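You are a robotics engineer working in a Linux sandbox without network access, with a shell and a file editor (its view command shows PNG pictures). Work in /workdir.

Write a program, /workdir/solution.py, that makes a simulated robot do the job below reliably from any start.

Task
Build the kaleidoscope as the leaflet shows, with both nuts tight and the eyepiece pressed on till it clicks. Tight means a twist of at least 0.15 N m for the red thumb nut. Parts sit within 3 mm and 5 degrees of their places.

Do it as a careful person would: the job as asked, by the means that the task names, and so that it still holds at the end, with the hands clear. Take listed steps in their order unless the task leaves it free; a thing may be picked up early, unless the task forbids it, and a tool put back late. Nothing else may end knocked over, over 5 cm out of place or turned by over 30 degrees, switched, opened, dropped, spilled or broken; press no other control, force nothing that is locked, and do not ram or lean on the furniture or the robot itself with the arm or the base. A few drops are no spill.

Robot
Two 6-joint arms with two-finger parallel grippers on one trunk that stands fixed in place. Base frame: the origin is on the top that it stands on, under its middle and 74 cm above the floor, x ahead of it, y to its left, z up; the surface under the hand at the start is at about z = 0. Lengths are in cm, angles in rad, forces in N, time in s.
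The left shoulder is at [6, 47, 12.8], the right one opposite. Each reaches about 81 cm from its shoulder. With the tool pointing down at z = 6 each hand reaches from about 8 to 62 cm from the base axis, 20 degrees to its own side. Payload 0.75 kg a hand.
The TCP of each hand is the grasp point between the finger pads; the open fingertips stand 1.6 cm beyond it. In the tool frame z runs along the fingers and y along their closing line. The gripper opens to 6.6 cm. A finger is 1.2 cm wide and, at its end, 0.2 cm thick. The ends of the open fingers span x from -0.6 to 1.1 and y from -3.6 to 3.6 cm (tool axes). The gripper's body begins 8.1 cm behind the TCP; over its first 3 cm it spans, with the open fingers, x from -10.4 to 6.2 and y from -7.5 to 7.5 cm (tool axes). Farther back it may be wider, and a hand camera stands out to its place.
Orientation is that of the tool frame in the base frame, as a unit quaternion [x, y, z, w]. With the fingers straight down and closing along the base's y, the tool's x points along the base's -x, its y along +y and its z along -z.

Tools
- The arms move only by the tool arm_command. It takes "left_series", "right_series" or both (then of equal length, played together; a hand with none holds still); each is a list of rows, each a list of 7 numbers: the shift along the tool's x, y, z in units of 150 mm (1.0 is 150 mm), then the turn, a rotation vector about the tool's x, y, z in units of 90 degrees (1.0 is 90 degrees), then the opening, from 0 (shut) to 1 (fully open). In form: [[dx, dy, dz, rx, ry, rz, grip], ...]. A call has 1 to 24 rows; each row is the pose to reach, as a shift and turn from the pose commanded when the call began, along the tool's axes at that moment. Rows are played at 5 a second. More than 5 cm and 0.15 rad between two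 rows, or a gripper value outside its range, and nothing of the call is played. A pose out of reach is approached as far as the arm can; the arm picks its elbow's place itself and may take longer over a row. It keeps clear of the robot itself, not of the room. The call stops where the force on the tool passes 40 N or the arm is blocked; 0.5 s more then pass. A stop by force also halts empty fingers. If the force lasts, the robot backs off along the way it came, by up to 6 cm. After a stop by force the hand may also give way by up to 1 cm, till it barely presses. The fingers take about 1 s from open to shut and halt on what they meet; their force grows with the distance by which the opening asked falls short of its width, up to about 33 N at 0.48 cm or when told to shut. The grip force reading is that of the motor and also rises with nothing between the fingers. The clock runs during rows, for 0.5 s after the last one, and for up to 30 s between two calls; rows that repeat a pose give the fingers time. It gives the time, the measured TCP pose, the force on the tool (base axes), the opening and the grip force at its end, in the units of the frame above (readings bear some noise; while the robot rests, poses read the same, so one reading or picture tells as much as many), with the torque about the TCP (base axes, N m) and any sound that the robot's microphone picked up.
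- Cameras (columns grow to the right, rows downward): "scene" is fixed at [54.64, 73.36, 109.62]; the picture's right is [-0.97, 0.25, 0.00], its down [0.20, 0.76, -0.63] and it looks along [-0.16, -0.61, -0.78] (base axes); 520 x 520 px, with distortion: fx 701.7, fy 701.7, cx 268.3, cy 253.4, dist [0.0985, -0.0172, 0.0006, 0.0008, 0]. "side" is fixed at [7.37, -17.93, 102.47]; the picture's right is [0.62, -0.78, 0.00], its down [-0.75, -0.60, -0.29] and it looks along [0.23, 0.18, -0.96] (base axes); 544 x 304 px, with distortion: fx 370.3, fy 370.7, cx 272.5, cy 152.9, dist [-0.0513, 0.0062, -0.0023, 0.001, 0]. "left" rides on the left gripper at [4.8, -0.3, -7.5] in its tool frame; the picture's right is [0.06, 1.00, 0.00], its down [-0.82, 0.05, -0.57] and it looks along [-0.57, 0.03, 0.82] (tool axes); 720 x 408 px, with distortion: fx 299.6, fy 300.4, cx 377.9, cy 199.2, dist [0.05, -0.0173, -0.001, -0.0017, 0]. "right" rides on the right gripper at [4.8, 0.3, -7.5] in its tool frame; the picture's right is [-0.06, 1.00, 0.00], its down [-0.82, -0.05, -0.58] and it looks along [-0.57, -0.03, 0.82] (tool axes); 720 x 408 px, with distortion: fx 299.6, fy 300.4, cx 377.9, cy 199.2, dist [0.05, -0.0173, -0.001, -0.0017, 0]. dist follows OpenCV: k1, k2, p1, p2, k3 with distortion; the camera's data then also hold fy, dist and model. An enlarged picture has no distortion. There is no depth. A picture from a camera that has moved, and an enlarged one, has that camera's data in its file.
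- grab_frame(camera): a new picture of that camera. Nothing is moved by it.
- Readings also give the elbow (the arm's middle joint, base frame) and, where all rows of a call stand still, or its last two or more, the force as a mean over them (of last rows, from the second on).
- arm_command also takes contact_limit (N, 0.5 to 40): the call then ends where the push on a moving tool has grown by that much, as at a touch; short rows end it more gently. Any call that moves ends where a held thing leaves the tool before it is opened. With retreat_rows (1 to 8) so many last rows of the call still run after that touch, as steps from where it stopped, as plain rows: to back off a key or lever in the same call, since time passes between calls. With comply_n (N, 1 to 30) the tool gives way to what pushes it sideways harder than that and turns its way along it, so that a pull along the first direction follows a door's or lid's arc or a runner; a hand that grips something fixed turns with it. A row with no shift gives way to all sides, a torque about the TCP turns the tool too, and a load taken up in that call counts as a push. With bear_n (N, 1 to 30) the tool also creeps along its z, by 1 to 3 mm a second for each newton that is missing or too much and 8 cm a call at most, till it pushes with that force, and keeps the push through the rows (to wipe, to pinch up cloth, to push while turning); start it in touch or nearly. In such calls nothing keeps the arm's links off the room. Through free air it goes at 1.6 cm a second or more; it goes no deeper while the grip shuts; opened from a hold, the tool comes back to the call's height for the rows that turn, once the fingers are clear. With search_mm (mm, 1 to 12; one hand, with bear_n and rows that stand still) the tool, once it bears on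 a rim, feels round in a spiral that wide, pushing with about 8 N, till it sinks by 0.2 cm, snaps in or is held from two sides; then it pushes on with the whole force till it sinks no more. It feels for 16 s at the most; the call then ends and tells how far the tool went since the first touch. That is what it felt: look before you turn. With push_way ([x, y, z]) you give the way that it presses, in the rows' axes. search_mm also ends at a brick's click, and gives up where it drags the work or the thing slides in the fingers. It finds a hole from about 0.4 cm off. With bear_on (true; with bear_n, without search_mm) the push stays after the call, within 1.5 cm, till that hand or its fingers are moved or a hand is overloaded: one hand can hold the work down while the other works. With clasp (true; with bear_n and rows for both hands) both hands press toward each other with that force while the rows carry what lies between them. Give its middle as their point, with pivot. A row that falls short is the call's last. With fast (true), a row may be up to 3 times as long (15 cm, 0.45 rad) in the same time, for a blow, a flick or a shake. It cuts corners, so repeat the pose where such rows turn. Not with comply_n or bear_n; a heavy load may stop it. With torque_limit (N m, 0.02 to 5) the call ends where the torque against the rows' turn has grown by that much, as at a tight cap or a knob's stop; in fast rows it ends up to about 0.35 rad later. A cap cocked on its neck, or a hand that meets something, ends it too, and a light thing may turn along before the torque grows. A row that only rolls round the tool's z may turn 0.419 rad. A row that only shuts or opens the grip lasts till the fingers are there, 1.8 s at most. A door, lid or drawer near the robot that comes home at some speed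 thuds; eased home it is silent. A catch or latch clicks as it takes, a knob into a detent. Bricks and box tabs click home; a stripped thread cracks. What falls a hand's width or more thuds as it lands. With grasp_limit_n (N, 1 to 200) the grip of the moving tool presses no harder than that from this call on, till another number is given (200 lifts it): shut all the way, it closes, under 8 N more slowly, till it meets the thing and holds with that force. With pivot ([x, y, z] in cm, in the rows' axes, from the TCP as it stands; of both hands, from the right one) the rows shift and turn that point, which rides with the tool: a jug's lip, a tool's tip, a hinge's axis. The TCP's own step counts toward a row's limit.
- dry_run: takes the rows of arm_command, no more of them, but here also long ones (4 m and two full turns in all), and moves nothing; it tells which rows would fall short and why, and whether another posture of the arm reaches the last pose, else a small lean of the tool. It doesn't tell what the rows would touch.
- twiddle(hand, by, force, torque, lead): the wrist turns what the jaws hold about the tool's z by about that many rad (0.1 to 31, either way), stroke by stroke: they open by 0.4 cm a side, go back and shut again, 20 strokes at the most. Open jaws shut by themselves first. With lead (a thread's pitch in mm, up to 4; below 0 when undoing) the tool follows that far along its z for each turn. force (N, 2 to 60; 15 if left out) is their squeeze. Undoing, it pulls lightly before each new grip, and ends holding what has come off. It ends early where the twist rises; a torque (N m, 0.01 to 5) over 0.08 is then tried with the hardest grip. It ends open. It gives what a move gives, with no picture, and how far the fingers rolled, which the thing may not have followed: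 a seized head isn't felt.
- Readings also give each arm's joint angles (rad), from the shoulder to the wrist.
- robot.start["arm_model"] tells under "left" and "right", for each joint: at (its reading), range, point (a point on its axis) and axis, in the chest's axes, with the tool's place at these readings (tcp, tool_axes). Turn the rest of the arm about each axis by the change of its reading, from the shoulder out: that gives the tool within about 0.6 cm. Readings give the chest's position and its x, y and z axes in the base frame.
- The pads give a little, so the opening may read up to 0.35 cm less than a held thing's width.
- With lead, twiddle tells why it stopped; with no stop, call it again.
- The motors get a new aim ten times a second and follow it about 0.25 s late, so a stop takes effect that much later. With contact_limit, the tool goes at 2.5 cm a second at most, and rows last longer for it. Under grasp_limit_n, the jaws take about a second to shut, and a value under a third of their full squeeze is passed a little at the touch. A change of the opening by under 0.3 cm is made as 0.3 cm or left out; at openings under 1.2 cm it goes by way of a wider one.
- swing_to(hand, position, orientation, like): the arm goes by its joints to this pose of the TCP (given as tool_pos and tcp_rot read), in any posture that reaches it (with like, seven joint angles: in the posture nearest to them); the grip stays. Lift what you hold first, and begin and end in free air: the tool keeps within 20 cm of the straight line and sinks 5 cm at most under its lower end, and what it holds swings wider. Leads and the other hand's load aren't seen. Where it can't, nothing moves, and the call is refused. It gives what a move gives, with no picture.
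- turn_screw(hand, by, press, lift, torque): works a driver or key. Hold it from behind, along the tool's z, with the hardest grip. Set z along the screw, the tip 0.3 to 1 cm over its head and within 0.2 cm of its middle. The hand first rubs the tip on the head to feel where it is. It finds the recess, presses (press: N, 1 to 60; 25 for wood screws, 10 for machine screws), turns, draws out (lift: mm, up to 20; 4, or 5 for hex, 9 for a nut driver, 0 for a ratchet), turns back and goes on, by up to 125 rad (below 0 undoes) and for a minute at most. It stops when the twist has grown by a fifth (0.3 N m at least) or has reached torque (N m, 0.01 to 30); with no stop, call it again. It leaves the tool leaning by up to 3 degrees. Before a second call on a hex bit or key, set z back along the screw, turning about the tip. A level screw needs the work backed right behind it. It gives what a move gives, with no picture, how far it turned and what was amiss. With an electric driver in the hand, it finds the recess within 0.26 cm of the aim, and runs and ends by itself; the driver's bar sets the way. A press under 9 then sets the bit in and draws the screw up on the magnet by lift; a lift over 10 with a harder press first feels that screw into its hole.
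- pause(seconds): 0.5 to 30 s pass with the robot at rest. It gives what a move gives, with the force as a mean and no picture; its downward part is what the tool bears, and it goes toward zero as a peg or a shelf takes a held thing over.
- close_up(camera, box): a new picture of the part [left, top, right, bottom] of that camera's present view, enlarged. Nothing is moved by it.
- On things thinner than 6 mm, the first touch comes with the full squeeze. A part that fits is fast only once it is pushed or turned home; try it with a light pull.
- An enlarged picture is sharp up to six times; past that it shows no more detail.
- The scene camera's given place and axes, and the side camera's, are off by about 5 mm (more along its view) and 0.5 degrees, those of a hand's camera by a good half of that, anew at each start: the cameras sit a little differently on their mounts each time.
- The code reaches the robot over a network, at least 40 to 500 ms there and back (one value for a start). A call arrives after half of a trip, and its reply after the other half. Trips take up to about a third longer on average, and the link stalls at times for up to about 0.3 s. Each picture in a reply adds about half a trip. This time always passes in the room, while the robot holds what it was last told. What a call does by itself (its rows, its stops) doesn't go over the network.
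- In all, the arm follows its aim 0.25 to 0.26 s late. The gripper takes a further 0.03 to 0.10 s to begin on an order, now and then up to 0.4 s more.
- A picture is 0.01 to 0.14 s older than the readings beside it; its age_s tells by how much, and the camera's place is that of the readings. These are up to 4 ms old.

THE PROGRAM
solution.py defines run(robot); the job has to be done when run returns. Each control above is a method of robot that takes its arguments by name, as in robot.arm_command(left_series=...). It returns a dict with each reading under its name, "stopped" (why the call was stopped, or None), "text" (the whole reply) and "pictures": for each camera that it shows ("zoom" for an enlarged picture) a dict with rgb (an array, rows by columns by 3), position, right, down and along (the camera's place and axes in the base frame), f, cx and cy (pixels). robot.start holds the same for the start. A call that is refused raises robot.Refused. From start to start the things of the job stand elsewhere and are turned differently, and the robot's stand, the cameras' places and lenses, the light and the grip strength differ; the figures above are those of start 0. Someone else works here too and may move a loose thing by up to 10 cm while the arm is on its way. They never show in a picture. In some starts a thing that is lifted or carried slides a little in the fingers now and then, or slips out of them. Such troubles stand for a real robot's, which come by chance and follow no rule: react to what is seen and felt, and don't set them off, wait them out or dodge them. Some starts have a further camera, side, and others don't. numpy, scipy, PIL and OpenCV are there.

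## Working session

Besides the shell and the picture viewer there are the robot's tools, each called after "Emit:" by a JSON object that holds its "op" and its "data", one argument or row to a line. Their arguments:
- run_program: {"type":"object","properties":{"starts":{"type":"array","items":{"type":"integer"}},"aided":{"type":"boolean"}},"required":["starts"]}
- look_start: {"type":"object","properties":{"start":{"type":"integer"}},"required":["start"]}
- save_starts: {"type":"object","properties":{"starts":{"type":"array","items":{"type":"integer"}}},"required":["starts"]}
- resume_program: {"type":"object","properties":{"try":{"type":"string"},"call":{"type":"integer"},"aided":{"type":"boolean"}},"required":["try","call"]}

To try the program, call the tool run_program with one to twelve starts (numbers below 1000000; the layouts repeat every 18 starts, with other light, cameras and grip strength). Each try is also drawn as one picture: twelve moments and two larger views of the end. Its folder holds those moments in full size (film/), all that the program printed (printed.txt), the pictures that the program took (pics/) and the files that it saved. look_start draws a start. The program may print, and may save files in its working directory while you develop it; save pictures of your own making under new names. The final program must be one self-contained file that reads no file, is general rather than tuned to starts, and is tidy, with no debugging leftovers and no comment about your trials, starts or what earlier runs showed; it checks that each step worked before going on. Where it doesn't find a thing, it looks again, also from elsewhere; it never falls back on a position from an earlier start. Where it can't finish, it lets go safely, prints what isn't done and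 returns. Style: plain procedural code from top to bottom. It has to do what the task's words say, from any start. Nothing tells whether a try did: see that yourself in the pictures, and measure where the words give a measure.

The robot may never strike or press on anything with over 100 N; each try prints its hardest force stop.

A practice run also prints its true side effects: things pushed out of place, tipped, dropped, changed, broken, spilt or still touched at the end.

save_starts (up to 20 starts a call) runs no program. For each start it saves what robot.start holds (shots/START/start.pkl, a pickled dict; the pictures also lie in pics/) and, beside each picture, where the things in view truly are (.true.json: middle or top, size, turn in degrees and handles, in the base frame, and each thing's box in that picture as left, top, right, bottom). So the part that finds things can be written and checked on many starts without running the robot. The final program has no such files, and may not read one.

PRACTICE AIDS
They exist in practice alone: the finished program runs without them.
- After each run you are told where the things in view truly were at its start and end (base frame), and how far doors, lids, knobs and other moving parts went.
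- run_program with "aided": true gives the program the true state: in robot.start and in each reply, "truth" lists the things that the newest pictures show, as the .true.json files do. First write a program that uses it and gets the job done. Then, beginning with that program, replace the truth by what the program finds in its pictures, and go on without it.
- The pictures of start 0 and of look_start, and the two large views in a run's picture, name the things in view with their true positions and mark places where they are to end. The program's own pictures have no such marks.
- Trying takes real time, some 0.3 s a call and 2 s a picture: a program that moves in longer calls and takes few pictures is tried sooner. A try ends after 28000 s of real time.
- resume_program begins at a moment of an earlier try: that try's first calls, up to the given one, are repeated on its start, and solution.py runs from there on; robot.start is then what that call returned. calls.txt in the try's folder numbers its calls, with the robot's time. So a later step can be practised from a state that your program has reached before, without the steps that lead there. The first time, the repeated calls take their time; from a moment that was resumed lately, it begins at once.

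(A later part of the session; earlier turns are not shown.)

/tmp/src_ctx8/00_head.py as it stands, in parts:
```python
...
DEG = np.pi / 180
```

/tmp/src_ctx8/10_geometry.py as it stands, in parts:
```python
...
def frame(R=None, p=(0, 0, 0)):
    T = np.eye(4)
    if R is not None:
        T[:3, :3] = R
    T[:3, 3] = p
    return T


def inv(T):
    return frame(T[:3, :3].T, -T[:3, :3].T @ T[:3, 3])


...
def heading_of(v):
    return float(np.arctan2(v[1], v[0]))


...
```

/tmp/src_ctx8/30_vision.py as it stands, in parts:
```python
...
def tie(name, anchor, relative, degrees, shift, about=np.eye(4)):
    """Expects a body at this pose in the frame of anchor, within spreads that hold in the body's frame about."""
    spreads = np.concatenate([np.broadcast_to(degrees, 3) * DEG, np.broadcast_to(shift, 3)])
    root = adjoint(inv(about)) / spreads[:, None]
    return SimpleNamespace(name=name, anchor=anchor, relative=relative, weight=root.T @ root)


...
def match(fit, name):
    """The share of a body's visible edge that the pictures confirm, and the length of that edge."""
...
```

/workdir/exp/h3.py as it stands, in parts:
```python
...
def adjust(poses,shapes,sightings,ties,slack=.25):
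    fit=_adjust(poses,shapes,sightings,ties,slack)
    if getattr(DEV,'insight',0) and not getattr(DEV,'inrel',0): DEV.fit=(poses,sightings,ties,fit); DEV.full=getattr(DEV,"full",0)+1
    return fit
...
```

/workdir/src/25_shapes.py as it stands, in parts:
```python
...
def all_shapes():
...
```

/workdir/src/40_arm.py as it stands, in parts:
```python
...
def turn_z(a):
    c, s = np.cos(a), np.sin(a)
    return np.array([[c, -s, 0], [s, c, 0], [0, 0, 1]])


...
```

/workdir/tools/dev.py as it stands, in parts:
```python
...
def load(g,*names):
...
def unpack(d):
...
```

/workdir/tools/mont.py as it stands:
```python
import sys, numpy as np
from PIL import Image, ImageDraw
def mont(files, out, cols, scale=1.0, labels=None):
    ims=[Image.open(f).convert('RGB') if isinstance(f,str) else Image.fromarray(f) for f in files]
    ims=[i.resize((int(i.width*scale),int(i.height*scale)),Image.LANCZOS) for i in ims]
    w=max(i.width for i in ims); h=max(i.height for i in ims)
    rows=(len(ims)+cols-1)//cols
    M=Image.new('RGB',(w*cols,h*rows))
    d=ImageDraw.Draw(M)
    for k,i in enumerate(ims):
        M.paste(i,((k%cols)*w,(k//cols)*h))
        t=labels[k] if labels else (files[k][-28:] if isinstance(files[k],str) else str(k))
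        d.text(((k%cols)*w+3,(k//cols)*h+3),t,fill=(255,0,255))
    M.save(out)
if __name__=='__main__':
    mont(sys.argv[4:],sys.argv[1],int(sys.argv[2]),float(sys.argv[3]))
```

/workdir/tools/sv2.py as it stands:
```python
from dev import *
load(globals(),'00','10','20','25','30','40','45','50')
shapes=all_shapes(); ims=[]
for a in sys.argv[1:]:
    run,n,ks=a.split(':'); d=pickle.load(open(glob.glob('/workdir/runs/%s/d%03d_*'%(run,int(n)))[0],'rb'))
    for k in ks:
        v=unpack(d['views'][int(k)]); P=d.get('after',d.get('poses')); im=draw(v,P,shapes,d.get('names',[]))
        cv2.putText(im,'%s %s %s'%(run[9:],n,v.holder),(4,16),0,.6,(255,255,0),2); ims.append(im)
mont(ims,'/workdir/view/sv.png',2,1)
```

```bash
cd /workdir && for s in 83 22 26; do echo == $s; awk '/do_step arm/,/do_step post nut/' runs/031_start$s/log.txt | grep -v "settle True" | sed 's/ cpu.*//; s/  */ /g; s/ mm\[/[/g' | cut -c1-190 | tail -n +5; done
```

```text
== 83
 972 #473 sight d46 left 3 foot 0.83/180[-0.3 0.6 -0. ] deg[ 0. 0. -0.] | post nut 0.77/35[ 0.6 -0.5 0.5] deg[-0.1 -1.4 0.1]
 982 #478 glide err mm [ 1.1 -1.9 4.2] over seat 0.69 F [2.8, -3.7, 9.2] T [0.23, 0.1, -0.02] gap 2.29
 990 #483 sight d47 left 3 foot 0.84/172[-0.1 -0.7 -0. ] deg[-0.1 0.1 -0. ] | post nut 0.68/36[-1.3 2. -1.5] deg[-0.2 1.1 0.1]
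 990 #483 held_in post nut True [-0.07 -0.02 0.56] lean 0.5
 996 #485 insert left post nut -> True
 996 #487 sight d48 left 2 foot 0.86/100[0.3 0.4 0.2] deg[ 0. -0. 0.1] | post nut 0.80/29[0.1 0.9 0. ] deg[ 0.2 -0.2 0.1]
 996 #489 is_seated post nut True [-0.05 -0.01 0.58] lean 0.3 truth ([30.0, -5.2, 13.1], 180.0, 0, [12.2, 14.0]) foot ([29.7, 1.6, 6.8], -87.0, 0, [1.0, 12.5])
 996 #489 mount_part post nut -> True
1012 #495 sight d49 right 2 foot 0.86/71[0.1 0. 1.3] deg[-0. -0. 0.1] | post nut 0.78/27[ 0.5 -0.4 1.1] deg[-0.4 -0.1 0.1]
1023 #500 roll 5.60 went 5.59 in 3.8s [ 0.4 0.4 -1.2] F [-0.3, -0.3, 9.4] T [-0.05, 0.15, 0.03] gap 2.26
1028 #504 sight d50 right 2 foot 0.83/69[-0.2 -0.2 0.1] deg[ 0.2 0. -0. ] | post nut 0.80/19[ 0. -0. -1.] deg[ 0.6 0.6 -0. ]
1040 #510 roll 5.60 went 5.59 in 3.6s [ 1.1 0.5 -0.8] F [-3.9, -7.8, -0.3] T [0.03, -0.13, -0.03] gap 2.29
1045 #514 sight d51 right 2 foot 0.85/69[ 0.9 0. -0.6] deg[-0.1 0. 0.4] | post nut 0.81/21[ 1.2 0.1 -1.2] deg[-0. -0.4 0.4]
1054 #518 roll 5.60 went 5.59 in 3.7s [-0.9 0.3 -0.9] F [0.9, 2.9, 0.0] T [0.04, -0.03, 0.02] gap 2.26
1060 #522 sight d52 right 2 foot 0.84/67[-0.8 -0.6 0.4] deg[-0.1 -0. -0.4] | post nut 0.79/20[-1.1 -0.6 -0.5] deg[-0.3 0.1 -0.4]
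1069 #526 roll 5.60 went 5.59 in 3.9s [ 0.1 0.2 -0.9] F [1.0, -0.2, 3.1] T [-0.14, -0.01, 0.05] gap 2.26
1074 #530 sight d53 right 2 foot 0.84/68[0.1 0.5 0.5] deg[ 0.1 0. -0. ] | post nut 0.80/21[-0. 0.4 -0.6] deg[-0.3 0.1 -0. ]
1093 #536 roll 5.60 went 5.60 in 14.1s [ 1.2 -2.5 -0.8] F [2.9, 3.6, -0.2] T [0.02, 0.29, 0.04] gap 2.29
1099 #540 sight d54 right 2 foot 0.84/66[-0.2 -2.5 -0.2] deg[-0.1 -0. -0.4] | post nut 0.79/21[-0.5 -2.4 -1. ] deg[ 0.3 0. -0.4]
1121 #548 roll 5.60 went 5.59 in 13.9s [ 2. -2.2 -0.3] F [1.3, 2.9, 0.7] T [-0.16, 0.29, 0.01] gap 2.26
1126 #552 sight d55 right 2 foot 0.84/68[ 0.5 -1.7 -0.2] deg[-0. 0. 0.] | post nut 0.78/20[ 0.4 -1.6 -0.9] deg[0.1 0. 0. ]
1145 #559 ! arm_command ['stopped in row 22 (right hand): the torque grew by the amount asked; the commanded pose is now the measured one']
1145 #559 roll 5.60 went 4.39 in 11.0s [ 5.2 1.4 -1.2] F [-2.3, -2.7, -2.7] T [0.16, -0.06, -0.1] gap 2.26
1150 #564 sight d56 right 2 foot 0.85/67[-0.3 0. -0.3] deg[ 0.1 0. -0.1] | post nut 0.78/19[-0.3 -0.1 -0.9] deg[-0.1 -0.3 -0.1]
1158 #569 push 6 [29.8 -6.14 13.69] F [2.0, 5.7, 11.9] T [-0.13, 0.02, -0.06] gap 2.26
1160 #572 wring went 2.0 F [-1.4, -0.7, 5.6] T [0.18, -0.08, 0.09] gap 2.26 nut [171.0, -88.0]
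1162 #575 wring went 2.7 F [1.4, 3.6, 8.5] T [-0.08, 0.04, 0.13] gap 2.26 nut [171.0, -88.0]
1164 #578 wring went 2.4 F [-0.7, -2.4, 6.1] T [0.17, -0.05, 0.24] gap 2.26 nut [171.0, -88.0]
1166 #581 wring went 2.1 F [1.5, 1.6, 8.8] T [-0.04, -0.06, 0.28] gap 2.26 nut [171.0, -88.0]
1166 #581 wring right -> True
1171 #585 sight d57 right 2 foot 0.84/65[1. 0.2 1.4] deg[ 0.1 -0.1 0.1] | post nut 0.82/28[0.2 0.1 1.5] deg[-1. 0.6 0.1]
1171 #587 is_seated post nut True [ 0. -0.01 -0.04] lean 1.2 truth ([30.0, -5.6, 12.5], 170.0, 0, [11.6, 13.4]) foot ([29.7, 1.1, 6.8], -88.0, 0, [1.0, 12.5])
1171 #587 screw_down post nut -> True
1171 #587 do_step post nut -> True
== 22
1355 #628 sight d61 right 3 foot 0.77/120[0.5 1. 0.1] deg[ 0.6 0.1 -0.1] | post nut 0.77/30[ 0.7 -1.1 -1.5] deg[ 0.3 -0.4 -0.1]
1362 #631 glide err mm [0.3 0.4 5.8] over seat 0.87 F [-0.2, 0.7, 4.2] T [-0.1, -0.09, -0.15] gap 2.25
1380 #632 ! arm_command ['the right tool went since the first touch: [0.06, -0.2, -0.05]']
1385 #636 sight d62 right 3 foot 0.76/114[ 2.2 -1.5 0.5] deg[-0.1 -0.2 -1.8] | post nut 0.81/35[-1.8 -1.1 -0.1] deg[-1.1 2.1 0. ]
1385 #636 held_in post nut True [ 0.04 -0.03 0.51] lean 0.6
1390 #638 insert right post nut -> True
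1390 #640 sight d63 right 2 foot 0.86/105[-0. 0.3 0.4] deg[0.3 0.3 0.1] | post nut 0.78/29[-0.8 -0.3 -0.4] deg[-0.4 1. 0.1]
1390 #642 is_seated post nut True [-0. -0.04 0.55] lean 1.4 truth ([35.9, -5.5, 13.1], 64.0, 0, [12.2, 14.0]) foot ([35.7, 1.3, 6.8], -88.0, 0, [1.0, 12.5])
1390 #642 mount_part post nut -> True
1417 #651 sight d64 right 2 foot 0.84/67[ 0.5 -1.3 0.5] deg[-0.1 -0.2 0.1] | post nut 0.78/27[ 1.2 -1. 0.9] deg[ 0. -0.1 0.1]
1429 #656 roll 5.60 went 5.59 in 3.8s [ 0.1 -0.5 -0.9] F [2.2, 3.8, 7.8] T [-0.13, -0.13, 0.01] gap 2.29
1434 #660 sight d65 right 2 foot 0.85/65[ 0.1 -0.2 -0.8] deg[ 0. 0.1 -0.1] | post nut 0.79/19[ 0.3 0. -1.5] deg[ 0.5 -0.8 -0.1]
1443 #664 roll 5.60 went 5.59 in 3.8s [-0.9 -0.4 -0.7] F [-3.3, -4.3, -3.4] T [0.01, -0.02, 0.02] gap 2.26
1448 #668 sight d66 right 2 foot 0.86/65[-0.4 -0.3 -0.1] deg[-0.1 -0. -0.2] | post nut 0.81/19[-0.9 -0.4 -1.1] deg[-0.2 -0.2 -0.2]
1457 #671 roll 5.60 went 5.60 in 3.9s [ 0.4 -0.9 -0.7] F [1.8, 0.0, 7.8] T [-0.05, 0.09, 0.02] gap 2.23
1462 #675 sight d67 right 2 foot 0.86/64[ 0.5 -0.1 -0. ] deg[ 0.1 0.1 -0.1] | post nut 0.81/18[ 0.4 0.1 -0.8] deg[ 0.1 -0.4 -0.1]
1472 #679 roll 5.60 went 5.59 in 3.8s [-0.4 -0.2 -0.8] F [6.0, 7.3, 0.2] T [-0.07, -0.11, 0.03] gap 2.29
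1477 #683 sight d68 right 2 foot 0.86/64[-0.5 -0.1 0.4] deg[-0.1 -0.1 -0.1] | post nut 0.80/19[-0.4 -0.2 -0.5] deg[-0.2 0.7 -0.1]
1497 #689 roll 5.60 went 5.59 in 14.1s [ 1.8 -2.9 -0.8] F [3.2, 3.4, 2.7] T [-0.24, 0.14, 0.04] gap 2.26
1502 #693 sight d69 right 2 foot 0.83/66[ 0.5 -1.5 0.1] deg[-0. -0. -0.] | post nut 0.80/19[ 0.1 -1.5 -0.8] deg[-0.3 -0.3 -0. ]
1524 #701 roll 5.59 went 5.58 in 14.2s [ 1. -3. -1.4] F [-3.7, -5.5, 1.6] T [0.2, 0.07, 0.02] gap 2.23
1530 #705 sight d70 right 2 foot 0.84/63[-1.1 -1. -0.3] deg[-0. 0. -0.9] | post nut 0.81/19[-1.4 -0.9 -1.2] deg[ 0.6 0.3 -0.9]
1548 #711 ! arm_command ['stopped in row 23 (right hand): the torque grew by the amount asked; the commanded pose is now the measured one']
1548 #711 roll 5.60 went 4.60 in 11.6s [ 6.2 -2.1 -0.7] F [-0.5, 0.8, 2.4] T [0.02, -0.01, -0.21] gap 2.29
1554 #716 sight d71 right 2 foot 0.85/75[ 0. -1.1 -0.6] deg[-0. -0. -0.3] | post nut 0.83/18[-0.5 -1. -1. ] deg[-0.3 -0.4 -0.3]
1567 #724 push 6 [35.21 -6.68 13.51] F [3.7, 4.3, 12.3] T [-0.11, 0.11, 0.03] gap 2.29
1568 #727 wring went 1.1 F [2.9, 3.4, 10.1] T [0.01, 0.11, 0.22] gap 2.29 nut [39.0, -90.0]
1570 #730 wring went 3.3 F [4.1, 4.3, 12.1] T [-0.08, 0.1, 0.19] gap 2.28 nut [39.0, -90.0]
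1573 #733 wring went 3.2 F [-0.1, 1.0, 8.6] T [0.03, 0.03, 0.11] gap 2.26 nut [38.0, -90.0]
1576 #736 wring went 2.3 F [-1.8, -1.4, 6.0] T [0.08, -0.2, 0.17] gap 2.26 nut [38.0, -90.0]
1578 #739 wring went 2.5 F [0.6, 0.7, 7.7] T [0.1, -0.01, 0.33] gap 2.25 nut [38.0, -90.0]
1578 #739 wring right -> True
1583 #743 sight d72 right 2 foot 0.84/73[0.7 0.3 1.9] deg[ 0.1 -0.1 -0. ] | post nut 0.82/28[ 0. -0.1 1.5] deg[ 0.2 1.3 -0. ]
1583 #745 is_seated post nut True [ 0.02 -0.01 -0.05] lean 1.1 truth ([35.6, -5.9, 12.5], 38.0, 0, [11.6, 13.4]) foot ([35.6, 0.9, 6.8], -90.0, 0, [1.0, 12.5])
1583 #745 screw_down post nut -> True
1583 #745 do_step post nut -> True
== 26
 917 #546 sight d54 right 3 foot 0.88/166[-0.1 -0. 0.1] deg[-0.3 0.1 -0. ] | post nut 0.76/34[-0.3 0.9 -0.7] deg[0. 1. 0.]
 925 #552 glide err mm [1.7 1.9 5. ] over seat 0.77 F [2.0, 1.2, 14.1] T [-0.25, 0.14, 0.05] gap 2.26
 939 #553 ! arm_command ['the right tool went since the first touch: [-0.11, -0.22, -0.43]', 'stopped in row 1 (right hand): it sank and bears again, or is held from two sides; the commanded
 942 #557 sight d55 right 3 foot 0.88/163[ 1. -0.5 0.5] deg[ 0.1 0.1 -0.1] | post nut 0.77/33[-1.3 -0.4 1.8] deg[ 0.6 2.2 -0. ]
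 942 #557 held_in post nut True [-0.04 -0.08 0.49] lean 0.7
 947 #559 insert right post nut -> True
 947 #561 sight d56 right 2 foot 0.87/105[-0.3 -0.2 -0.7] deg[ 0.3 -0.2 0.1] | post nut 0.73/28[-1. 0.3 -0.6] deg[-0.1 0.8 0.1]
 947 #563 is_seated post nut True [-0.01 -0.02 0.58] lean 0.7 truth ([35.9, -15.9, 13.1], 1.0, 0, [12.2, 14.0]) foot ([35.7, -9.1, 6.8], -88.0, 0, [1.0, 12.5])
 947 #563 mount_part post nut -> True
 962 #571 sight d57 right 2 foot 0.84/78[-1.2 1.4 2.8] deg[-0.7 -0.3 -0.2] | post nut 0.73/26[0.9 1.2 1.9] deg[-0.4 -0.6 -0.2]
 975 #579 roll 5.60 went 5.59 in 3.5s [-0.6 -0.3 -1.1] F [1.8, 0.2, -4.3] T [-0.01, -0.1, 0.05] gap 2.29
 979 #583 sight d58 right 2 foot 0.89/61[ 1.3 -0.5 -1.8] deg[0.6 0.3 0.1] | post nut 0.81/18[-0.2 -0.2 -2. ] deg[-0.5 -0. 0.1]
 988 #588 roll 5.60 went 5.60 in 3.5s [-1.2 -0.8 -1.1] F [4.4, 5.0, -0.6] T [-0.05, -0.18, 0.04] gap 2.23
 992 #592 sight d59 right 2 foot 0.88/62[-0.3 -0.2 -0.2] deg[ 0. 0. -0.3] | post nut 0.80/18[-0.8 -0.1 -1. ] deg[ 0.1 -0.1 -0.3]
1002 #598 roll 5.61 went 5.60 in 3.4s [-1.6 0.1 -0.8] F [3.2, 3.1, -2.3] T [-0.06, 0.02, 0.02] gap 2.29
1006 #602 sight d60 right 2 foot 0.89/63[-0.2 -0.4 -0. ] deg[ 0. -0. -0.3] | post nut 0.78/18[-0.5 -0.4 -1. ] deg[-0. 0.2 -0.3]
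1014 #606 roll 5.60 went 5.60 in 3.6s [-0.4 -0.3 -1.1] F [-0.7, -1.6, 0.5] T [0.09, -0.03, 0.04] gap 2.29
1018 #610 sight d61 right 2 foot 0.89/63[-0.2 0.3 0.3] deg[-0. 0. -0.] | post nut 0.78/18[ 0.1 0.3 -0.4] deg[ 0.4 -0. -0. ]
1037 #617 roll 5.60 went 5.59 in 13.2s [ 1.1 -1.4 -0.8] F [-1.1, -2.8, 1.9] T [0.07, -0.04, 0.03] gap 2.26
1041 #621 sight d62 right 2 foot 0.88/63[ 0. -0.1 -0.3] deg[0. 0. 0.] | post nut 0.81/18[-0.1 -0.1 -1.2] deg[-0.1 -0.2 0. ]
1057 #626 roll 5.60 went 5.58 in 13.2s [ 0.2 -3.4 -0.6] F [2.2, 1.2, 0.3] T [0.07, 0.22, 0.02] gap 2.26
1062 #630 sight d63 right 2 foot 0.89/61[-0.6 -1.6 0.4] deg[ 0. -0. -0.5] | post nut 0.81/19[-1.1 -1.8 -0.5] deg[ 0.2 0.4 -0.5]
1079 #636 roll 5.60 went 5.56 in 13.6s [ 0.8 -2.9 -0.6] F [4.0, 1.8, 0.4] T [-0.09, -0.03, 0.23] gap 2.26
1084 #640 sight d64 right 2 foot 0.89/73[-0.5 -2.8 0.2] deg[-0. -0. -0.9] | post nut 0.82/19[-1.8 -2.7 -0.5] deg[ 0.2 -0.1 -0.9]
1092 #647 ! arm_command ['stopped in row 3 (right hand): the torque grew by the amount asked; the commanded pose is now the measured one']
1092 #647 roll 5.60 went 0.06 in 1.1s [0.2 0.3 0.1] F [0.9, 0.7, 1.0] T [-0.06, 0.02, -0.21] gap 2.29
1094 #652 sight d65 right 2 foot 0.89/71[ 0.1 0.2 -0.3] deg[0. 0. 0.] | post nut 0.82/19[ 0.1 0.2 -0.5] deg[-0.3 -0.1 0. ]
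1100 #656 push 6 [ 34.53 -16.21 13.51] F [2.4, 2.3, 8.4] T [0.02, 0.13, 0.04] gap 2.29
1100 #659 wring went 0.2 F [0.6, 0.2, 5.1] T [0.1, -0.13, 0.33] gap 2.29 nut [-70.0, -90.0]
1100 #659 wring right -> True
1104 #663 sight d66 right 2 foot 0.89/72[ 0. -0.2 1.2] deg[ 0. -0.1 0. ] | post nut 0.81/27[-0.3 -0.3 1.3] deg[0.1 0.2 0. ]
1104 #665 is_seated post nut True [-0.01 0.01 -0.06] lean 0.2 truth ([35.5, -16.4, 12.5], -70.0, 0, [11.6, 13.4]) foot ([35.5, -9.6, 6.8], -90.0, 0, [1.0, 12.5])
1104 #665 screw_down post nut -> True
1104 #665 do_step post nut -> True
```

```bash
cd /workdir && sed -n 1,203p src/30_vision.py | grep -n -A75 "^def tie" | cut -c1-200 | head -110
```

```text
116:def tie(name, anchor, relative, degrees, shift, about=np.eye(4)):
117-    """Expects a body at this pose in the frame of anchor, within spreads that hold in the body's frame about."""
118-    spreads = np.concatenate([np.broadcast_to(degrees, 3) * DEG, np.broadcast_to(shift, 3)])
119-    root = adjoint(inv(about)) / spreads[:, None]
120-    return SimpleNamespace(name=name, anchor=anchor, relative=relative, weight=root.T @ root)
121-
122-
123-def adjust(poses, shapes, sightings, ties, slack=0.25):
124-    """Moves the tied bodies till their edges meet those of the (view, name) sightings."""
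125-    poses = dict(poses)
126-    names = list(dict.fromkeys(t.name for t in ties))
127-    slots = {name: slice(6 * k, 6 * k + 6) for k, name in enumerate(names)}
128-    count = 6 * len(names)
129-    while True:
130-        groups = [edge_samples(view, name, poses, shapes, 7) for view, name in sightings]
131-        groups = [g for g in groups if len(g.points)]
132-        for group in groups:
133-            find_edges(group, slack)
134-        for narrowing in (1, 1, 0.8, 0.65, 0.5):
135-            normal, right = np.eye(count) * 1e-6, np.zeros(count)
136-            for group in groups:
137-                residual, weight, by_body, by_holder = edge_residuals(group, poses, slack * narrowing)
138-                by_body[:, 2] *= group.name not in ROUND
139-                slopes = np.zeros((len(residual), count))
140-                for name, slope in ((group.name, by_body), (group.view.holder, by_holder)):
141-                    if name in slots:
142-                        slopes[:, slots[name]] += slope
143-                weight = weight * min(1, (0.1 / slack) ** 2)
144-                normal += slopes.T @ (slopes * weight[:, None])
145-                right += slopes.T @ (residual * weight)
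146-            for t in ties:
147-                anchor = poses[t.anchor]
148-                slopes = np.zeros((6, count))
149-                slopes[:, slots[t.name]] = np.eye(6)
150-                if t.anchor in slots:
151-                    slopes[:, slots[t.anchor]] = -adjoint(inv(poses[t.name]) @ anchor)
152-                normal += slopes.T @ t.weight @ slopes
153-                right -= slopes.T @ t.weight @ pose_error(inv(anchor @ t.relative) @ poses[t.name])
154-            step = np.linalg.solve(normal, right)
155-            for name in names:
156-                poses[name] = poses[name] @ small_pose(step[slots[name]])
157-        if slack < 0.04:
158-            return SimpleNamespace(poses=poses, groups=groups, slots=slots, covariance=np.linalg.inv(normal))
159-        slack /= 2.2
160-
161-
162-def match(fit, name):
163-    """The share of a body's visible edge that the pictures confirm, and the length of that edge."""
164-    groups = [g for g in fit.groups if g.name == name]
165-    if not groups:
166-        return 0.0, 0.0
167-    length = np.concatenate([g.length * np.where(g.outline, 1, 0.4) for g in groups])
168-    support = np.concatenate([g.support for g in groups])
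169-    return float(length @ support / length.sum()), float(length.sum())
170-
171-
172-def best_shift(view, name, poses, shapes, radius):
173-    """Slides a body's edges over the picture, up to radius (cm); gives the best shift in space and its score."""
174-    camera = poses[view.holder] @ view.mount
175-    samples = edge_samples(view, name, poses, shapes, 5)
176-    if len(samples.points) < 8:
177-        return np.zeros(3), 0.0
178-    scale = np.median(samples.scale)
179-    extent = size(np.ptp(samples.pixels, axis=0))
180-    step = int(np.clip(max(extent / 90, radius * scale / 45), 1, 6) + 0.5)
181-    reach = int(radius * scale / step) + 1
182-    image = cv2.resize(view.image, None, fx=1 / step, fy=1 / step, interpolation=cv2.INTER_AREA)
183-    image = cv2.copyMakeBorder(image, *[reach + 3] * 4, cv2.BORDER_REPLICATE)
184-    pixels = np.round((samples.pixels + 0.5) / step - 0.5).astype(int) + reach + 3
185-    low, high = pixels.min(0) - reach - 2, pixels.max(0) + reach + 3
186-    image, pixels = image[low[1]:high[1], low[0]:high[0]], pixels - low
187-    level = cv2.blur(image.mean(2), (3, 3)) + 40
188-    slope_x, slope_y = cv2.Sobel(image, -1, 1, 0) / 4, cv2.Sobel(image, -1, 0, 1) / 4
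189-    xx, xy, yy = [(a * b).sum(2) / level ** 2 for a, b in ((slope_x, slope_x), (slope_x, slope_y), (slope_y, slope_y))]
190-    directions = np.round(np.arctan2(samples.normal[:, 1], samples.normal[:, 0]) * 8 / np.pi).astype(int) % 16
191-    score, weights, maps = np.zeros((2 * reach + 1,) * 2), np.where(samples.outline, 1, 0.4), {}
```

```bash
cd /workdir && cat > tools/ay2.py <<'EOF'
from dev import *
load(globals(),'00','10','20','25','30','40','45','50')
shapes=all_shapes()
for r in sys.argv[1:]:
    o=[]
    for f in sorted(glob.glob('/workdir/runs/'+r+'/d*_sight_post_nut*')):
        d=pickle.load(open(f,'rb'))
        if 'foot' not in d['names']: continue
        V=[unpack(v) for v in d['views']]; P=dict(d['after']); best=None
        for a in (-3,0,3):
            rel=frame(None,[6.8,0,0])@frame(turn_z(a*DEG))@frame(None,[-3.6,0,9.2]); P['arm']=P['foot']@rel
            fit=adjust(P,shapes,[(v,'arm') for v in V],[tie('arm','foot',rel,(0.4,0.4,3),0.04,frame(None,[3.3,0,.75]))],0.3)
            if best is None or match(fit,'arm')[0]>match(best,'arm')[0]: best=fit
        T=inv(P['foot'])@best.poses['arm']
        h=(inv(P['foot'])@P[V[-1].holder])[2,3]
        o.append('%s:%.1f(%.2f f%.1f)'%(f.split('/')[-1][1:4],heading_of(T[:3,0])/DEG,match(best,'arm')[0],heading_of(P['foot'][:3,0])/DEG))
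    print(r,' '.join(o))
EOF
./py tools/ay2.py 031_start83 031_start22 031_start26 031_start32 024_start12
```

```text
031_start83 046:0.0(0.82 f-87.4) 047:-0.1(0.86 f-87.4) 048:0.0(0.87 f-87.4) 049:-0.0(0.85 f-87.3) 050:4.0(0.87 f-87.3) 051:3.9(0.87 f-86.9) 052:3.8(0.87 f-87.3) 053:3.9(0.86 f-87.3) 054:3.9(0.85 f-87.8) 055:3.8(0.87 f-87.7) 056:3.9(0.87 f-87.8) 057:3.8(0.78 f-87.7)
031_start22 061:0.1(0.85 f-87.0) 062:0.3(0.83 f-88.8) 063:2.5(0.85 f-88.7) 064:2.5(0.80 f-88.6) 065:2.6(0.85 f-88.7) 066:2.5(0.82 f-88.9) 067:2.5(0.84 f-89.0) 068:2.5(0.82 f-89.1) 069:2.4(0.79 f-89.1) 070:2.7(0.84 f-90.0) 071:2.6(0.86 f-90.4) 072:2.6(0.77 f-90.4)
031_start26 054:0.1(0.84 f-87.9) 055:-1.4(0.85 f-88.0) 056:-1.6(0.83 f-87.8) 057:-1.3(0.75 f-88.0) 058:-1.6(0.85 f-87.9) 059:-1.7(0.86 f-88.2) 060:-1.6(0.86 f-88.4) 061:-1.6(0.84 f-88.4) 062:-1.6(0.86 f-88.4) 063:-1.6(0.84 f-88.9) 064:-1.7(0.83 f-89.8) 065:-1.6(0.86 f-89.8) 066:-1.7(0.77 f-89.8)
031_start32 056:0.2(0.85 f-86.4) 057:0.0(0.84 f-86.5) 058:0.1(0.86 f-86.5) 059:-0.0(0.80 f-86.3) 060:0.1(0.83 f-86.4) 061:0.1(0.84 f-86.5) 062:0.1(0.84 f-86.6) 063:0.0(0.84 f-86.5) 064:-0.0(0.84 f-86.7) 065:-0.0(0.79 f-85.8) 066:0.1(0.86 f-85.9) 067:0.0(0.79 f-85.9)
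024_start12 051:-0.0(0.83 f-88.0) 052:-0.0(0.86 f-88.0) 053:0.9(0.85 f-88.1) 054:0.8(0.74 f-87.9) 055:1.0(0.84 f-88.0) 056:0.8(0.83 f-88.6) 057:0.7(0.81 f-88.9) 058:0.8(0.82 f-89.4) 059:0.6(0.80 f-89.7) 060:0.7(0.81 f-88.8) 061:0.8(0.80 f-88.5) 062:0.4(0.72 f-88.0)
```

```bash
cd /workdir && awk '/#205 /,/#297 /' runs/031_start32/log.txt | sed 's/ cpu.*//; s/  */ /g; s/ mm\[/[/g' | cut -c1-200; echo; awk '/best_pose/ && $1<660' runs/031_start22/log.txt | sed 's/  */ /g' | cut -c1-100; echo; awk '/best_pose/ && $1<560' runs/031_start20/log.txt | sed 's/  */ /g' | cut -c1-100
```

```text
 392 #205 ! arm_command ['stopped in row 14 (left hand): the held thing left the tool; the commanded pose is now the measured one']
 392 #205 travel left [36.14 -5.76 7.98] -> False
 392 #205 insert left mirror -> False
 392 #205 way_as_held left [14. -6. 0.] 3.5 -> None
 392 #205 way_as_held left [14. 4. 0.] 3.5 -> None
 392 #205 way_as_held left [10. 14. 0.] 3.5 -> None
 392 #205 way_as_held left [28. 14. 1.] 3.5 -> None
 392 #205 way_as_held left [ 10. -16. 0.] 3.5 -> None
 392 #205 way_as_held left [13.05 -6. 1.9 ] 3.5 -> None
 392 #205 way_as_held left [13.33 -6.67 1.9 ] 3.5 -> None
 392 #205 way_as_held left [14. -6.95 1.9 ] 3.5 -> None
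 392 #205 way_as_held left [14.67 -6.67 1.9 ] 3.5 -> None
 392 #205 way_as_held left [14.95 -6. 1.9 ] 3.5 -> None
 392 #205 way_as_held left [14.67 -5.33 1.9 ] 3.5 -> None
 392 #205 way_as_held left [14. -5.05 1.9 ] 3.5 -> None
 392 #205 way_as_held left [13.33 -5.33 1.9 ] 3.5 -> None
 392 #205 way_as_held left [13.05 4. 1.9 ] 3.5 -> None
 392 #205 way_as_held left [13.33 3.33 1.9 ] 3.5 -> None
 392 #205 way_as_held left [14. 3.05 1.9 ] 3.5 -> None
 392 #205 way_as_held left [14.67 3.33 1.9 ] 3.5 -> None
 392 #205 way_as_held left [14.95 4. 1.9 ] 3.5 -> None
 392 #205 way_as_held left [14.67 4.67 1.9 ] 3.5 -> None
 392 #205 way_as_held left [14. 4.95 1.9 ] 3.5 -> None
 392 #205 way_as_held left [13.33 4.67 1.9 ] 3.5 -> None
 392 #205 way_as_held left [ 9.05 14. 1.9 ] 3.5 -> None
 392 #205 way_as_held left [ 9.33 13.33 1.9 ] 3.5 -> None
 392 #205 way_as_held left [10. 13.05 1.9 ] 3.5 -> None
 392 #205 way_as_held left [10.67 13.33 1.9 ] 3.5 -> None
 392 #205 way_as_held left [10.95 14. 1.9 ] 3.5 -> None
 392 #205 way_as_held left [10.67 14.67 1.9 ] 3.5 -> None
 392 #205 way_as_held left [10. 14.95 1.9 ] 3.5 -> None
 392 #205 way_as_held left [ 9.33 14.67 1.9 ] 3.5 -> None
 392 #205 way_as_held left [14. -6. 1.9] 3.5 -> None
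 392 #205 way_as_held left [14. 4. 1.9] 3.5 -> None
 392 #205 way_as_held left [10. 14. 1.9] 3.5 -> None
 392 #205 way_as_held left [28. 14. 2.9] 3.5 -> None
 392 #205 way_as_held left [ 10. -16. 1.9] 3.5 -> None
 395 #208 LOSE mirror [33.36 -0.55 13.01] truth ([32.9, 2.4, 4.6], -45.0, 0, [3.6, 5.5])
 395 #208 set_aside left mirror -> None
 426 #225 look_round d17 7
 445 #236 look_round d18 6
 445 #236 best_pose mirror 0.29 [35.65 2.6 1.97] lean 171
 463 #247 look_round d19 6
 463 #247 best_pose mirror 0.80 [33.39 2.1 4.58] lean 0
 463 #247 search_for mirror -> True
 463 #247 plan_move mirror -> right lean 0 cost 2.4 open 5.5 place None
 472 #250 sight d20 right 1 mirror 0.83/25[ 0.1 -0.2 -0.5] deg[-0.2 -0.1 0. ]
 474 #252 settle False 2 [-5.3 -0.5 -8.8]
 474 #252 trail[-3. 1.1 5.1] dq[ 0.3 -1.3 1.4 -0. -1. 0.2] drift[0. 0. 0. 0. 0. 0.] F [2.5, 3.6, 1.8] T [-0.08, -0.03, 0.0] gap 5.51
 474 #252 trail[-5.3 -0.5 -8.8] dq[ 0.4 0.6 0.6 0.3 0. -0.1] drift[ 0.1 -0.5 0.5 -0. -0.4 0.1] F [-3.7, -5.0, -0.7] T [-0.07, -0.04, -0.01] gap 5.51
 474 #256 trail q [ 1.08 1.04 0.62 0.03 1.48 -0.55] d21
 477 #259 LOSE mirror [33.4 2.09 3.59] truth ([31.5, 2.0, 4.6], -37.0, 0, [3.6, 5.5])
 477 #259 pick_up mirror right lean 0 cost 2.4 open 5.5 place None -> False
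 512 #276 look_round d22 7
 530 #287 look_round d23 6
 530 #287 best_pose mirror 0.62 [32.11 1.87 3.17] lean 178
 548 #297 look_round d24 6

 160 #67 best_pose orange wheel 0.82 [ 29.66 -26.36 1.77] lean 0
 189 #79 best_pose blue wheel 0.86 [38.61 19.43 2.08] lean 0
 217 #90 best_pose arm 0.82 [ 46.94 -12.7 1.66] lean 0
 242 #100 best_pose tube 0.80 [46.89 -3.02 6.46] lean 0
 270 #111 best_pose axle nut 0.71 [21.11 15.4 1.35] lean 90
 294 #121 best_pose post nut 0.63 [20.29 -1.2 1.49] lean 90
 319 #131 best_pose eyepiece 0.66 [56.48 29.28 2.18] lean 0
 344 #141 best_pose prism 0.32 [60.31 -0.08 6.26] lean 167
 365 #151 best_pose prism 0.48 [41.77 1.44 2.53] lean 90
 388 #161 best_pose prism 0.40 [42.74 -5.46 2.15] lean 88
 411 #171 best_pose prism 0.25 [40.27 46.38 1.49] lean 93
 433 #181 best_pose prism 0.39 [29.83 28.83 1.11] lean 90
 484 #204 best_pose prism 0.34 [60.16 1.03 6.05] lean 177
 502 #213 best_pose prism 0.45 [38.59 -7.5 0.82] lean 94
 527 #224 best_pose prism 0.38 [38.84 -8.95 1.2 ] lean 94
 550 #235 best_pose prism 0.35 [39.54 -1.83 1.99] lean 81
 574 #246 best_pose prism 0.38 [48.44 -7. 2.36] lean 90
 657 #283 best_pose prism 0.67 [47.52 8.38 6.89] lean 0

 147 #70 best_pose orange wheel 0.86 [ 25.93 -30.39 2.13] lean 0
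 171 #82 best_pose blue wheel 0.88 [42.35 14.39 2.18] lean 0
 194 #93 best_pose arm 0.86 [ 46.51 -17.23 1.76] lean 0
 217 #104 best_pose tube 0.81 [ 37.49 -24.95 6.63] lean 0
 237 #114 best_pose axle nut 0.69 [19.96 8.95 1.22] lean 90
 262 #126 best_pose post nut 0.79 [29.23 10.06 2.06] lean 0
 282 #136 best_pose eyepiece 0.81 [23.19 22.75 2.23] lean 0
 300 #146 best_pose prism 0.76 [47.52 3.81 6.87] lean 0
 318 #157 best_pose spacer 0.86 [29.86 16.04 1.96] lean 0
 340 #168 best_pose mirror 0.62 [21.44 14.13 1.77] lean 22
 360 #178 best_pose mirror 0.36 [26.67 44.26 1.28] lean 84
 374 #186 best_pose mirror 0.50 [ 43.33 -29.64 1.29] lean 123
 391 #196 best_pose mirror 0.31 [27. 41.41 1.32] lean 100
 410 #205 best_pose mirror 0.28 [28.22 44.77 1.79] lean 132
 446 #228 best_pose mirror 0.25 [22.91 7.88 4.74] lean 106
 469 #240 best_pose mirror 0.27 [22.49 10.69 3.35] lean 99
 541 #278 best_pose mirror 0.68 [21.46 14.21 1.66] lean 22
```

```bash
cd /workdir && cat src/55_find.py; ./py tools/sv2.py 031_start32:20:0 031_start32:21:0123 >/dev/null; echo done
```

```text
# ---------------------------------------------------------------- finding things

def grid(middle, half, pitch):
    """Rows and columns of points in a level plane."""
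    x, y = np.broadcast_to(half, 2)
    return np.mgrid[-x:x:pitch, -y:y:pitch, 0:1][..., 0].transpose(1, 2, 0) + middle


def covered(view, bodies, stuffs=None):
    """The pixels of a still view that these bodies cover, or only their solids of the given stuffs."""
    mask = np.zeros((view.height, view.width), np.uint8)
    for shape, T in bodies:
        to_camera = inv(view.mount) @ T
        for solid in shape.solids:
            corners = apply(to_camera, solid.corners)
            front, back = corners[corners[:, 2] > 1][:, None], corners[corners[:, 2] <= 1]
            if len(front) and (stuffs is None or solid.stuff in stuffs) and (solid.planes @ inv(to_camera)[:, 3]).max() > 0:
                cuts = front + (back - front) * (1 - front[..., 2:]) / (back[:, 2:] - front[..., 2:])
                outline = project(view, np.vstack([front[:, 0], cuts.reshape(-1, 3)]))
                cv2.fillConvexPoly(mask, cv2.convexHull(outline.round().astype(np.int32)), 1)
    return mask


def sampled(view, image, points):
    """The values of an image at points in space (rows by columns of them); zero outside the picture."""
    back = inv(view.mount).astype(np.float32)
    in_camera = points.astype(np.float32) @ back[:3, :3].T + back[:3, 3]
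    return cv2.remap(image, project(view, in_camera).astype(np.float32), None, cv2.INTER_LINEAR)


def balance(job, view, whole):
    """Scales a still view's colours so that the felt, the least warm large surface before the robot, is grey."""
    spots, free = grid(MIDDLE + UP, 30, 1.5), view.free
    if "board" in job.poses:
        spots = apply(job.poses["board"], grid([-10, 0, BOARD_TOP], [14, 29], 1.0))
        free = free * (1 - covered(view, [(job.shapes["leaflet"], job.poses["leaflet"])]))
    colours = sampled(view, view.image, spots)[sampled(view, free, spots) > 0.99]
    colours = colours[(colours.min(1) > 60) & (colours[:, 0] > 0.87 * colours[:, 2])]
    if whole and len(colours) > 100:
        order = np.argsort(colours[:, 0] / colours[:, 2])
        job.greys[view.camera] = np.median(colours[order[len(order) // 10:len(order) // 3]], axis=0)
    view.image *= FELT_LEVEL / job.greys.get(view.camera, FELT_LEVEL)


def stuff_maps(job, views, sought, stuff):
    """For each view: the likeness to a stuff and the weight of each pixel. Known things that look alike don't count."""
    known = [(job.shapes[n], job.poses[n]) for n in job.poses if n in job.shapes and n not in sought]
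    maps = []
    for view in views:
        taken = covered(view, known, (stuff, PAPER, ORANGE))
        weight = view.free * (1 - cv2.dilate(taken, np.ones((5, 5))))
        maps.append(np.dstack([likeness(view.image, stuff) * weight, weight]))
    return maps


def evidence(views, maps, points):
    """The mean likeness of points in space, over the views that show them."""
    sums = sum(sampled(view, values, points) for view, values in zip(views, maps))
    return sums[..., 0] / (sums[..., 1] + 1.5)


def shell_points(shape, stuff, rng):
    """Points in bands inside and outside the solids of this stuff, with weights that make a contrast of the two."""
    solids = [solid for solid in shape.solids if solid.stuff == stuff]
    corners = np.vstack([solid.corners for solid in solids])
    extent = np.ptp(corners, axis=0)
    band, flat = max(0.1 * extent[0], 0.7), extent[2] < 0.25 * extent[0]
    margin = band * np.array([1, 1, not flat])
    points = rng.uniform(corners.min(0) - margin, corners.max(0) + margin, (6000, 3))
    sides = [solid.planes[np.abs(solid.planes[:, 2]) < (0.99 if flat else 2)] for solid in solids]
    depth = np.min([(points @ planes[:, :3].T + planes[:, 3]).max(1) for planes in sides], axis=0)
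    inner, outer = points[(depth < 0) & (depth > -band)][:150], points[(depth > 0) & (depth < band)][:150]
    return np.vstack([inner, outer]), np.concatenate([np.full(len(inner), 1 / len(inner)), np.full(len(outer), -1 / len(outer))])


def resting_turns(name):
    if name in ("board", "foot", "arm"):
        return [turn_z(heading * DEG) for heading in (range(-45, 46, 5) if name == "board" else range(0, 360, 10))]
    lying = [turn_z(heading * DEG) @ turn_y(np.pi / 2) for heading in range(0, 360, 45 if name in SMALL else 15)]
    return [np.eye(3)] if "wheel" in name else [np.eye(3), turn_y(np.pi)] + lying


def rough_poses(job, views, maps, name, shell, cells, pitch, lifts):
    """Tries a body in each of its resting turns on each cell of a grid, and gives the best of these poses."""
    shape, (points, weights) = job.shapes[name], shell
    ground = ground_at(job, cells) if name in PARTS else np.full(cells.shape[:2], BOARD_TOP * (name == "foot"))
    reach = int(np.linalg.norm(points, axis=1).max() / pitch) + 2
    layers, found = {}, []
    for R, lift in product(resting_turns(name), lifts):
        height = lift - (shape.cloud @ R[2]).min() * (name in PARTS)
        score = np.zeros(cells.shape[:2], np.float32)
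        for (i, j, k), weight in zip(np.round((points @ R.T + UP * height) / pitch).astype(int), weights):
            if k not in layers:
                layers[k] = np.pad(evidence(views, maps, cells + (ground + k * pitch)[..., None] * UP), reach, mode="edge")
            score += weight * layers[k][reach + i:reach + i + score.shape[0], reach + j:reach + j + score.shape[1]]
        peaks = np.argwhere((score == cv2.dilate(score, np.ones((7, 7)))) & (score > 0.03))
        found += [(score[i, j], frame(R, cells[i, j] + UP * (ground[i, j] + height))) for i, j in peaks]
    return sorted(found, key=lambda item: -item[0])


def middle_of(job, name, T):
    return apply(T, UP * job.shapes[name].cloud[:, 2].max() / 2)


def fit_loose(job, views, name, T):
    """Fits a loose part's edges to still views, each of which may be a little off. Gives the pose, the match and the length seen."""
    views = [SimpleNamespace(**{**vars(view), "holder": k}) for k, view in enumerate(views)]
    about = frame(T[:3, :3].T, middle_of(job, name, np.eye(4)))
    ties = [tie(name, "base", T, [12, 12, 20], [0.6, 0.6, 0.3], about)] + [tie(view.holder, "base", np.eye(4), 0.01, 0.08) for view in views]
    poses = {**job.poses, name: T, **{view.holder: np.eye(4) for view in views}}
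    fit = adjust(poses, job.shapes, [(view, name) for view in views], ties, 0.35)
    return (fit.poses[name], *match(fit, name))


def best_views(views, point, count):
    """The views that show a point largest."""
    scales = [view.f / size(point - view.mount[:3, 3]) * sampled(view, view.free, point[None, None])[0, 0] for view in views]
    return [views[k] for k in np.argsort(scales)[::-1][:count] if scales[k] > 0]


def find_fixture(job, views, name):
    """Finds the foot, with all that is seated on it, or the board with its leaflet. Tells whether it is clearly seen."""
    if name == "board":
        shape, stuff, slack, riders = slab_shape(), FELT, 2.5, {"leaflet": np.eye(4)}
    else:
        shape, stuff, slack = job.shapes[name], WALNUT, 0.8
        riders = {n: inv(job.poses[name]) @ job.poses[n] for n in job.seats}
    maps = stuff_maps(job, views, [name, *riders], stuff)
    rough = rough_poses(job, views, maps, name, shell_points(shape, stuff, job.rng), grid(MIDDLE, 70, 1.0), 1.0, [0])
    best, found = CLEAR, None
    for T in [T for _, T in rough[:16]] + [job.poses[n] for n in job.poses if n == name]:
        poses = {**job.poses, name: T, **{n: T @ relative for n, relative in riders.items()}}
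        ties = [tie(name, "base", T, [0.1, 0.1, 6], [3, 3, 0.1])] + [tie(n, name, relative, 0.3, 0.1) for n, relative in riders.items()]
        fit = adjust(poses, job.shapes, [(view, n) for view in best_views(views, T[:3, 3], 5) for n in (name, *riders)], ties, slack)
        score = np.mean([match(fit, n)[0] for n in (name, *riders) if n in ("board", "leaflet", "foot")])
        if score > best:
            best, found = score, levelled(fit.poses[name], T[2, 3])
    if found is not None:
        job.poses.update({name: found, **{n: found @ relative for n, relative in riders.items()}})
    return found is not None


def likely_places(job, views, name, cells, lifts):
    """The poses in which a part suits the colours and edges of these views best, one for each place, the best first."""
    stuff = PARTS[name].stuff
    rough = rough_poses(job, views, stuff_maps(job, views, [name], stuff), name, shell_points(job.shapes[name], stuff, job.rng),
                        cells, 0.5, lifts)
    if name == "prism":
        rough.insert(0, (0.4, job.poses["board"] @ frame(None, [*HOLDERS[0][3], BOARD_TOP])))
    places = []
    while rough and len(places) < 8:
        point = middle_of(job, name, rough[0][1])
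        near = [size(middle_of(job, name, T) - point) < 2.5 for _, T in rough]
        here, rough = [r for r, n in zip(rough, near) if n], [r for r, n in zip(rough, near) if not n]
        showing = best_views(views, point, 6)
        fit = max((fit_loose(job, showing, name, T) for _, T in here[:3]), key=lambda f: f[1])
        places.append((here[0][0] * (fit[1] - 0.35) * min(len(showing), 5), fit[0]))
    return [T for merit, T in sorted(places, key=lambda place: -place[0]) if merit > 0]


def best_pose(job, views, name, T):
    """Tries a part in all the turns that it can have about this pose. Gives the best pose and its match."""
    if name in SMALL:
        turns = resting_turns(name) + [turn_z(k * np.pi / 2) @ turn_y(0.45) for k in range(4)]
    elif "wheel" in name:
        turns = [T[:3, :3], np.eye(3)] + [turn_z(k * np.pi / 2) @ turn_y(0.15) for k in range(4)]
    else:
        flip = turn_z(np.pi) if name == "arm" else turn_y(np.pi)
        turns = [T[:3, :3] @ R @ turn_z(k * 30 * DEG) for R in (np.eye(3), flip) for k in range(4 if name == "prism" else 1)]
    starts = [frame(R, middle_of(job, name, T) - middle_of(job, name, frame(R))) for R in turns]
    for count in (3, 1):
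        fits = sorted((fit_loose(job, views, name, start) for start in starts), key=lambda fit: (0.4 - fit[1]) * fit[2])
        starts = [fit[0] for fit in fits[:count]]
    return fits[0][0], fits[0][1] * min(fits[0][2] / 20, 1)
done
```

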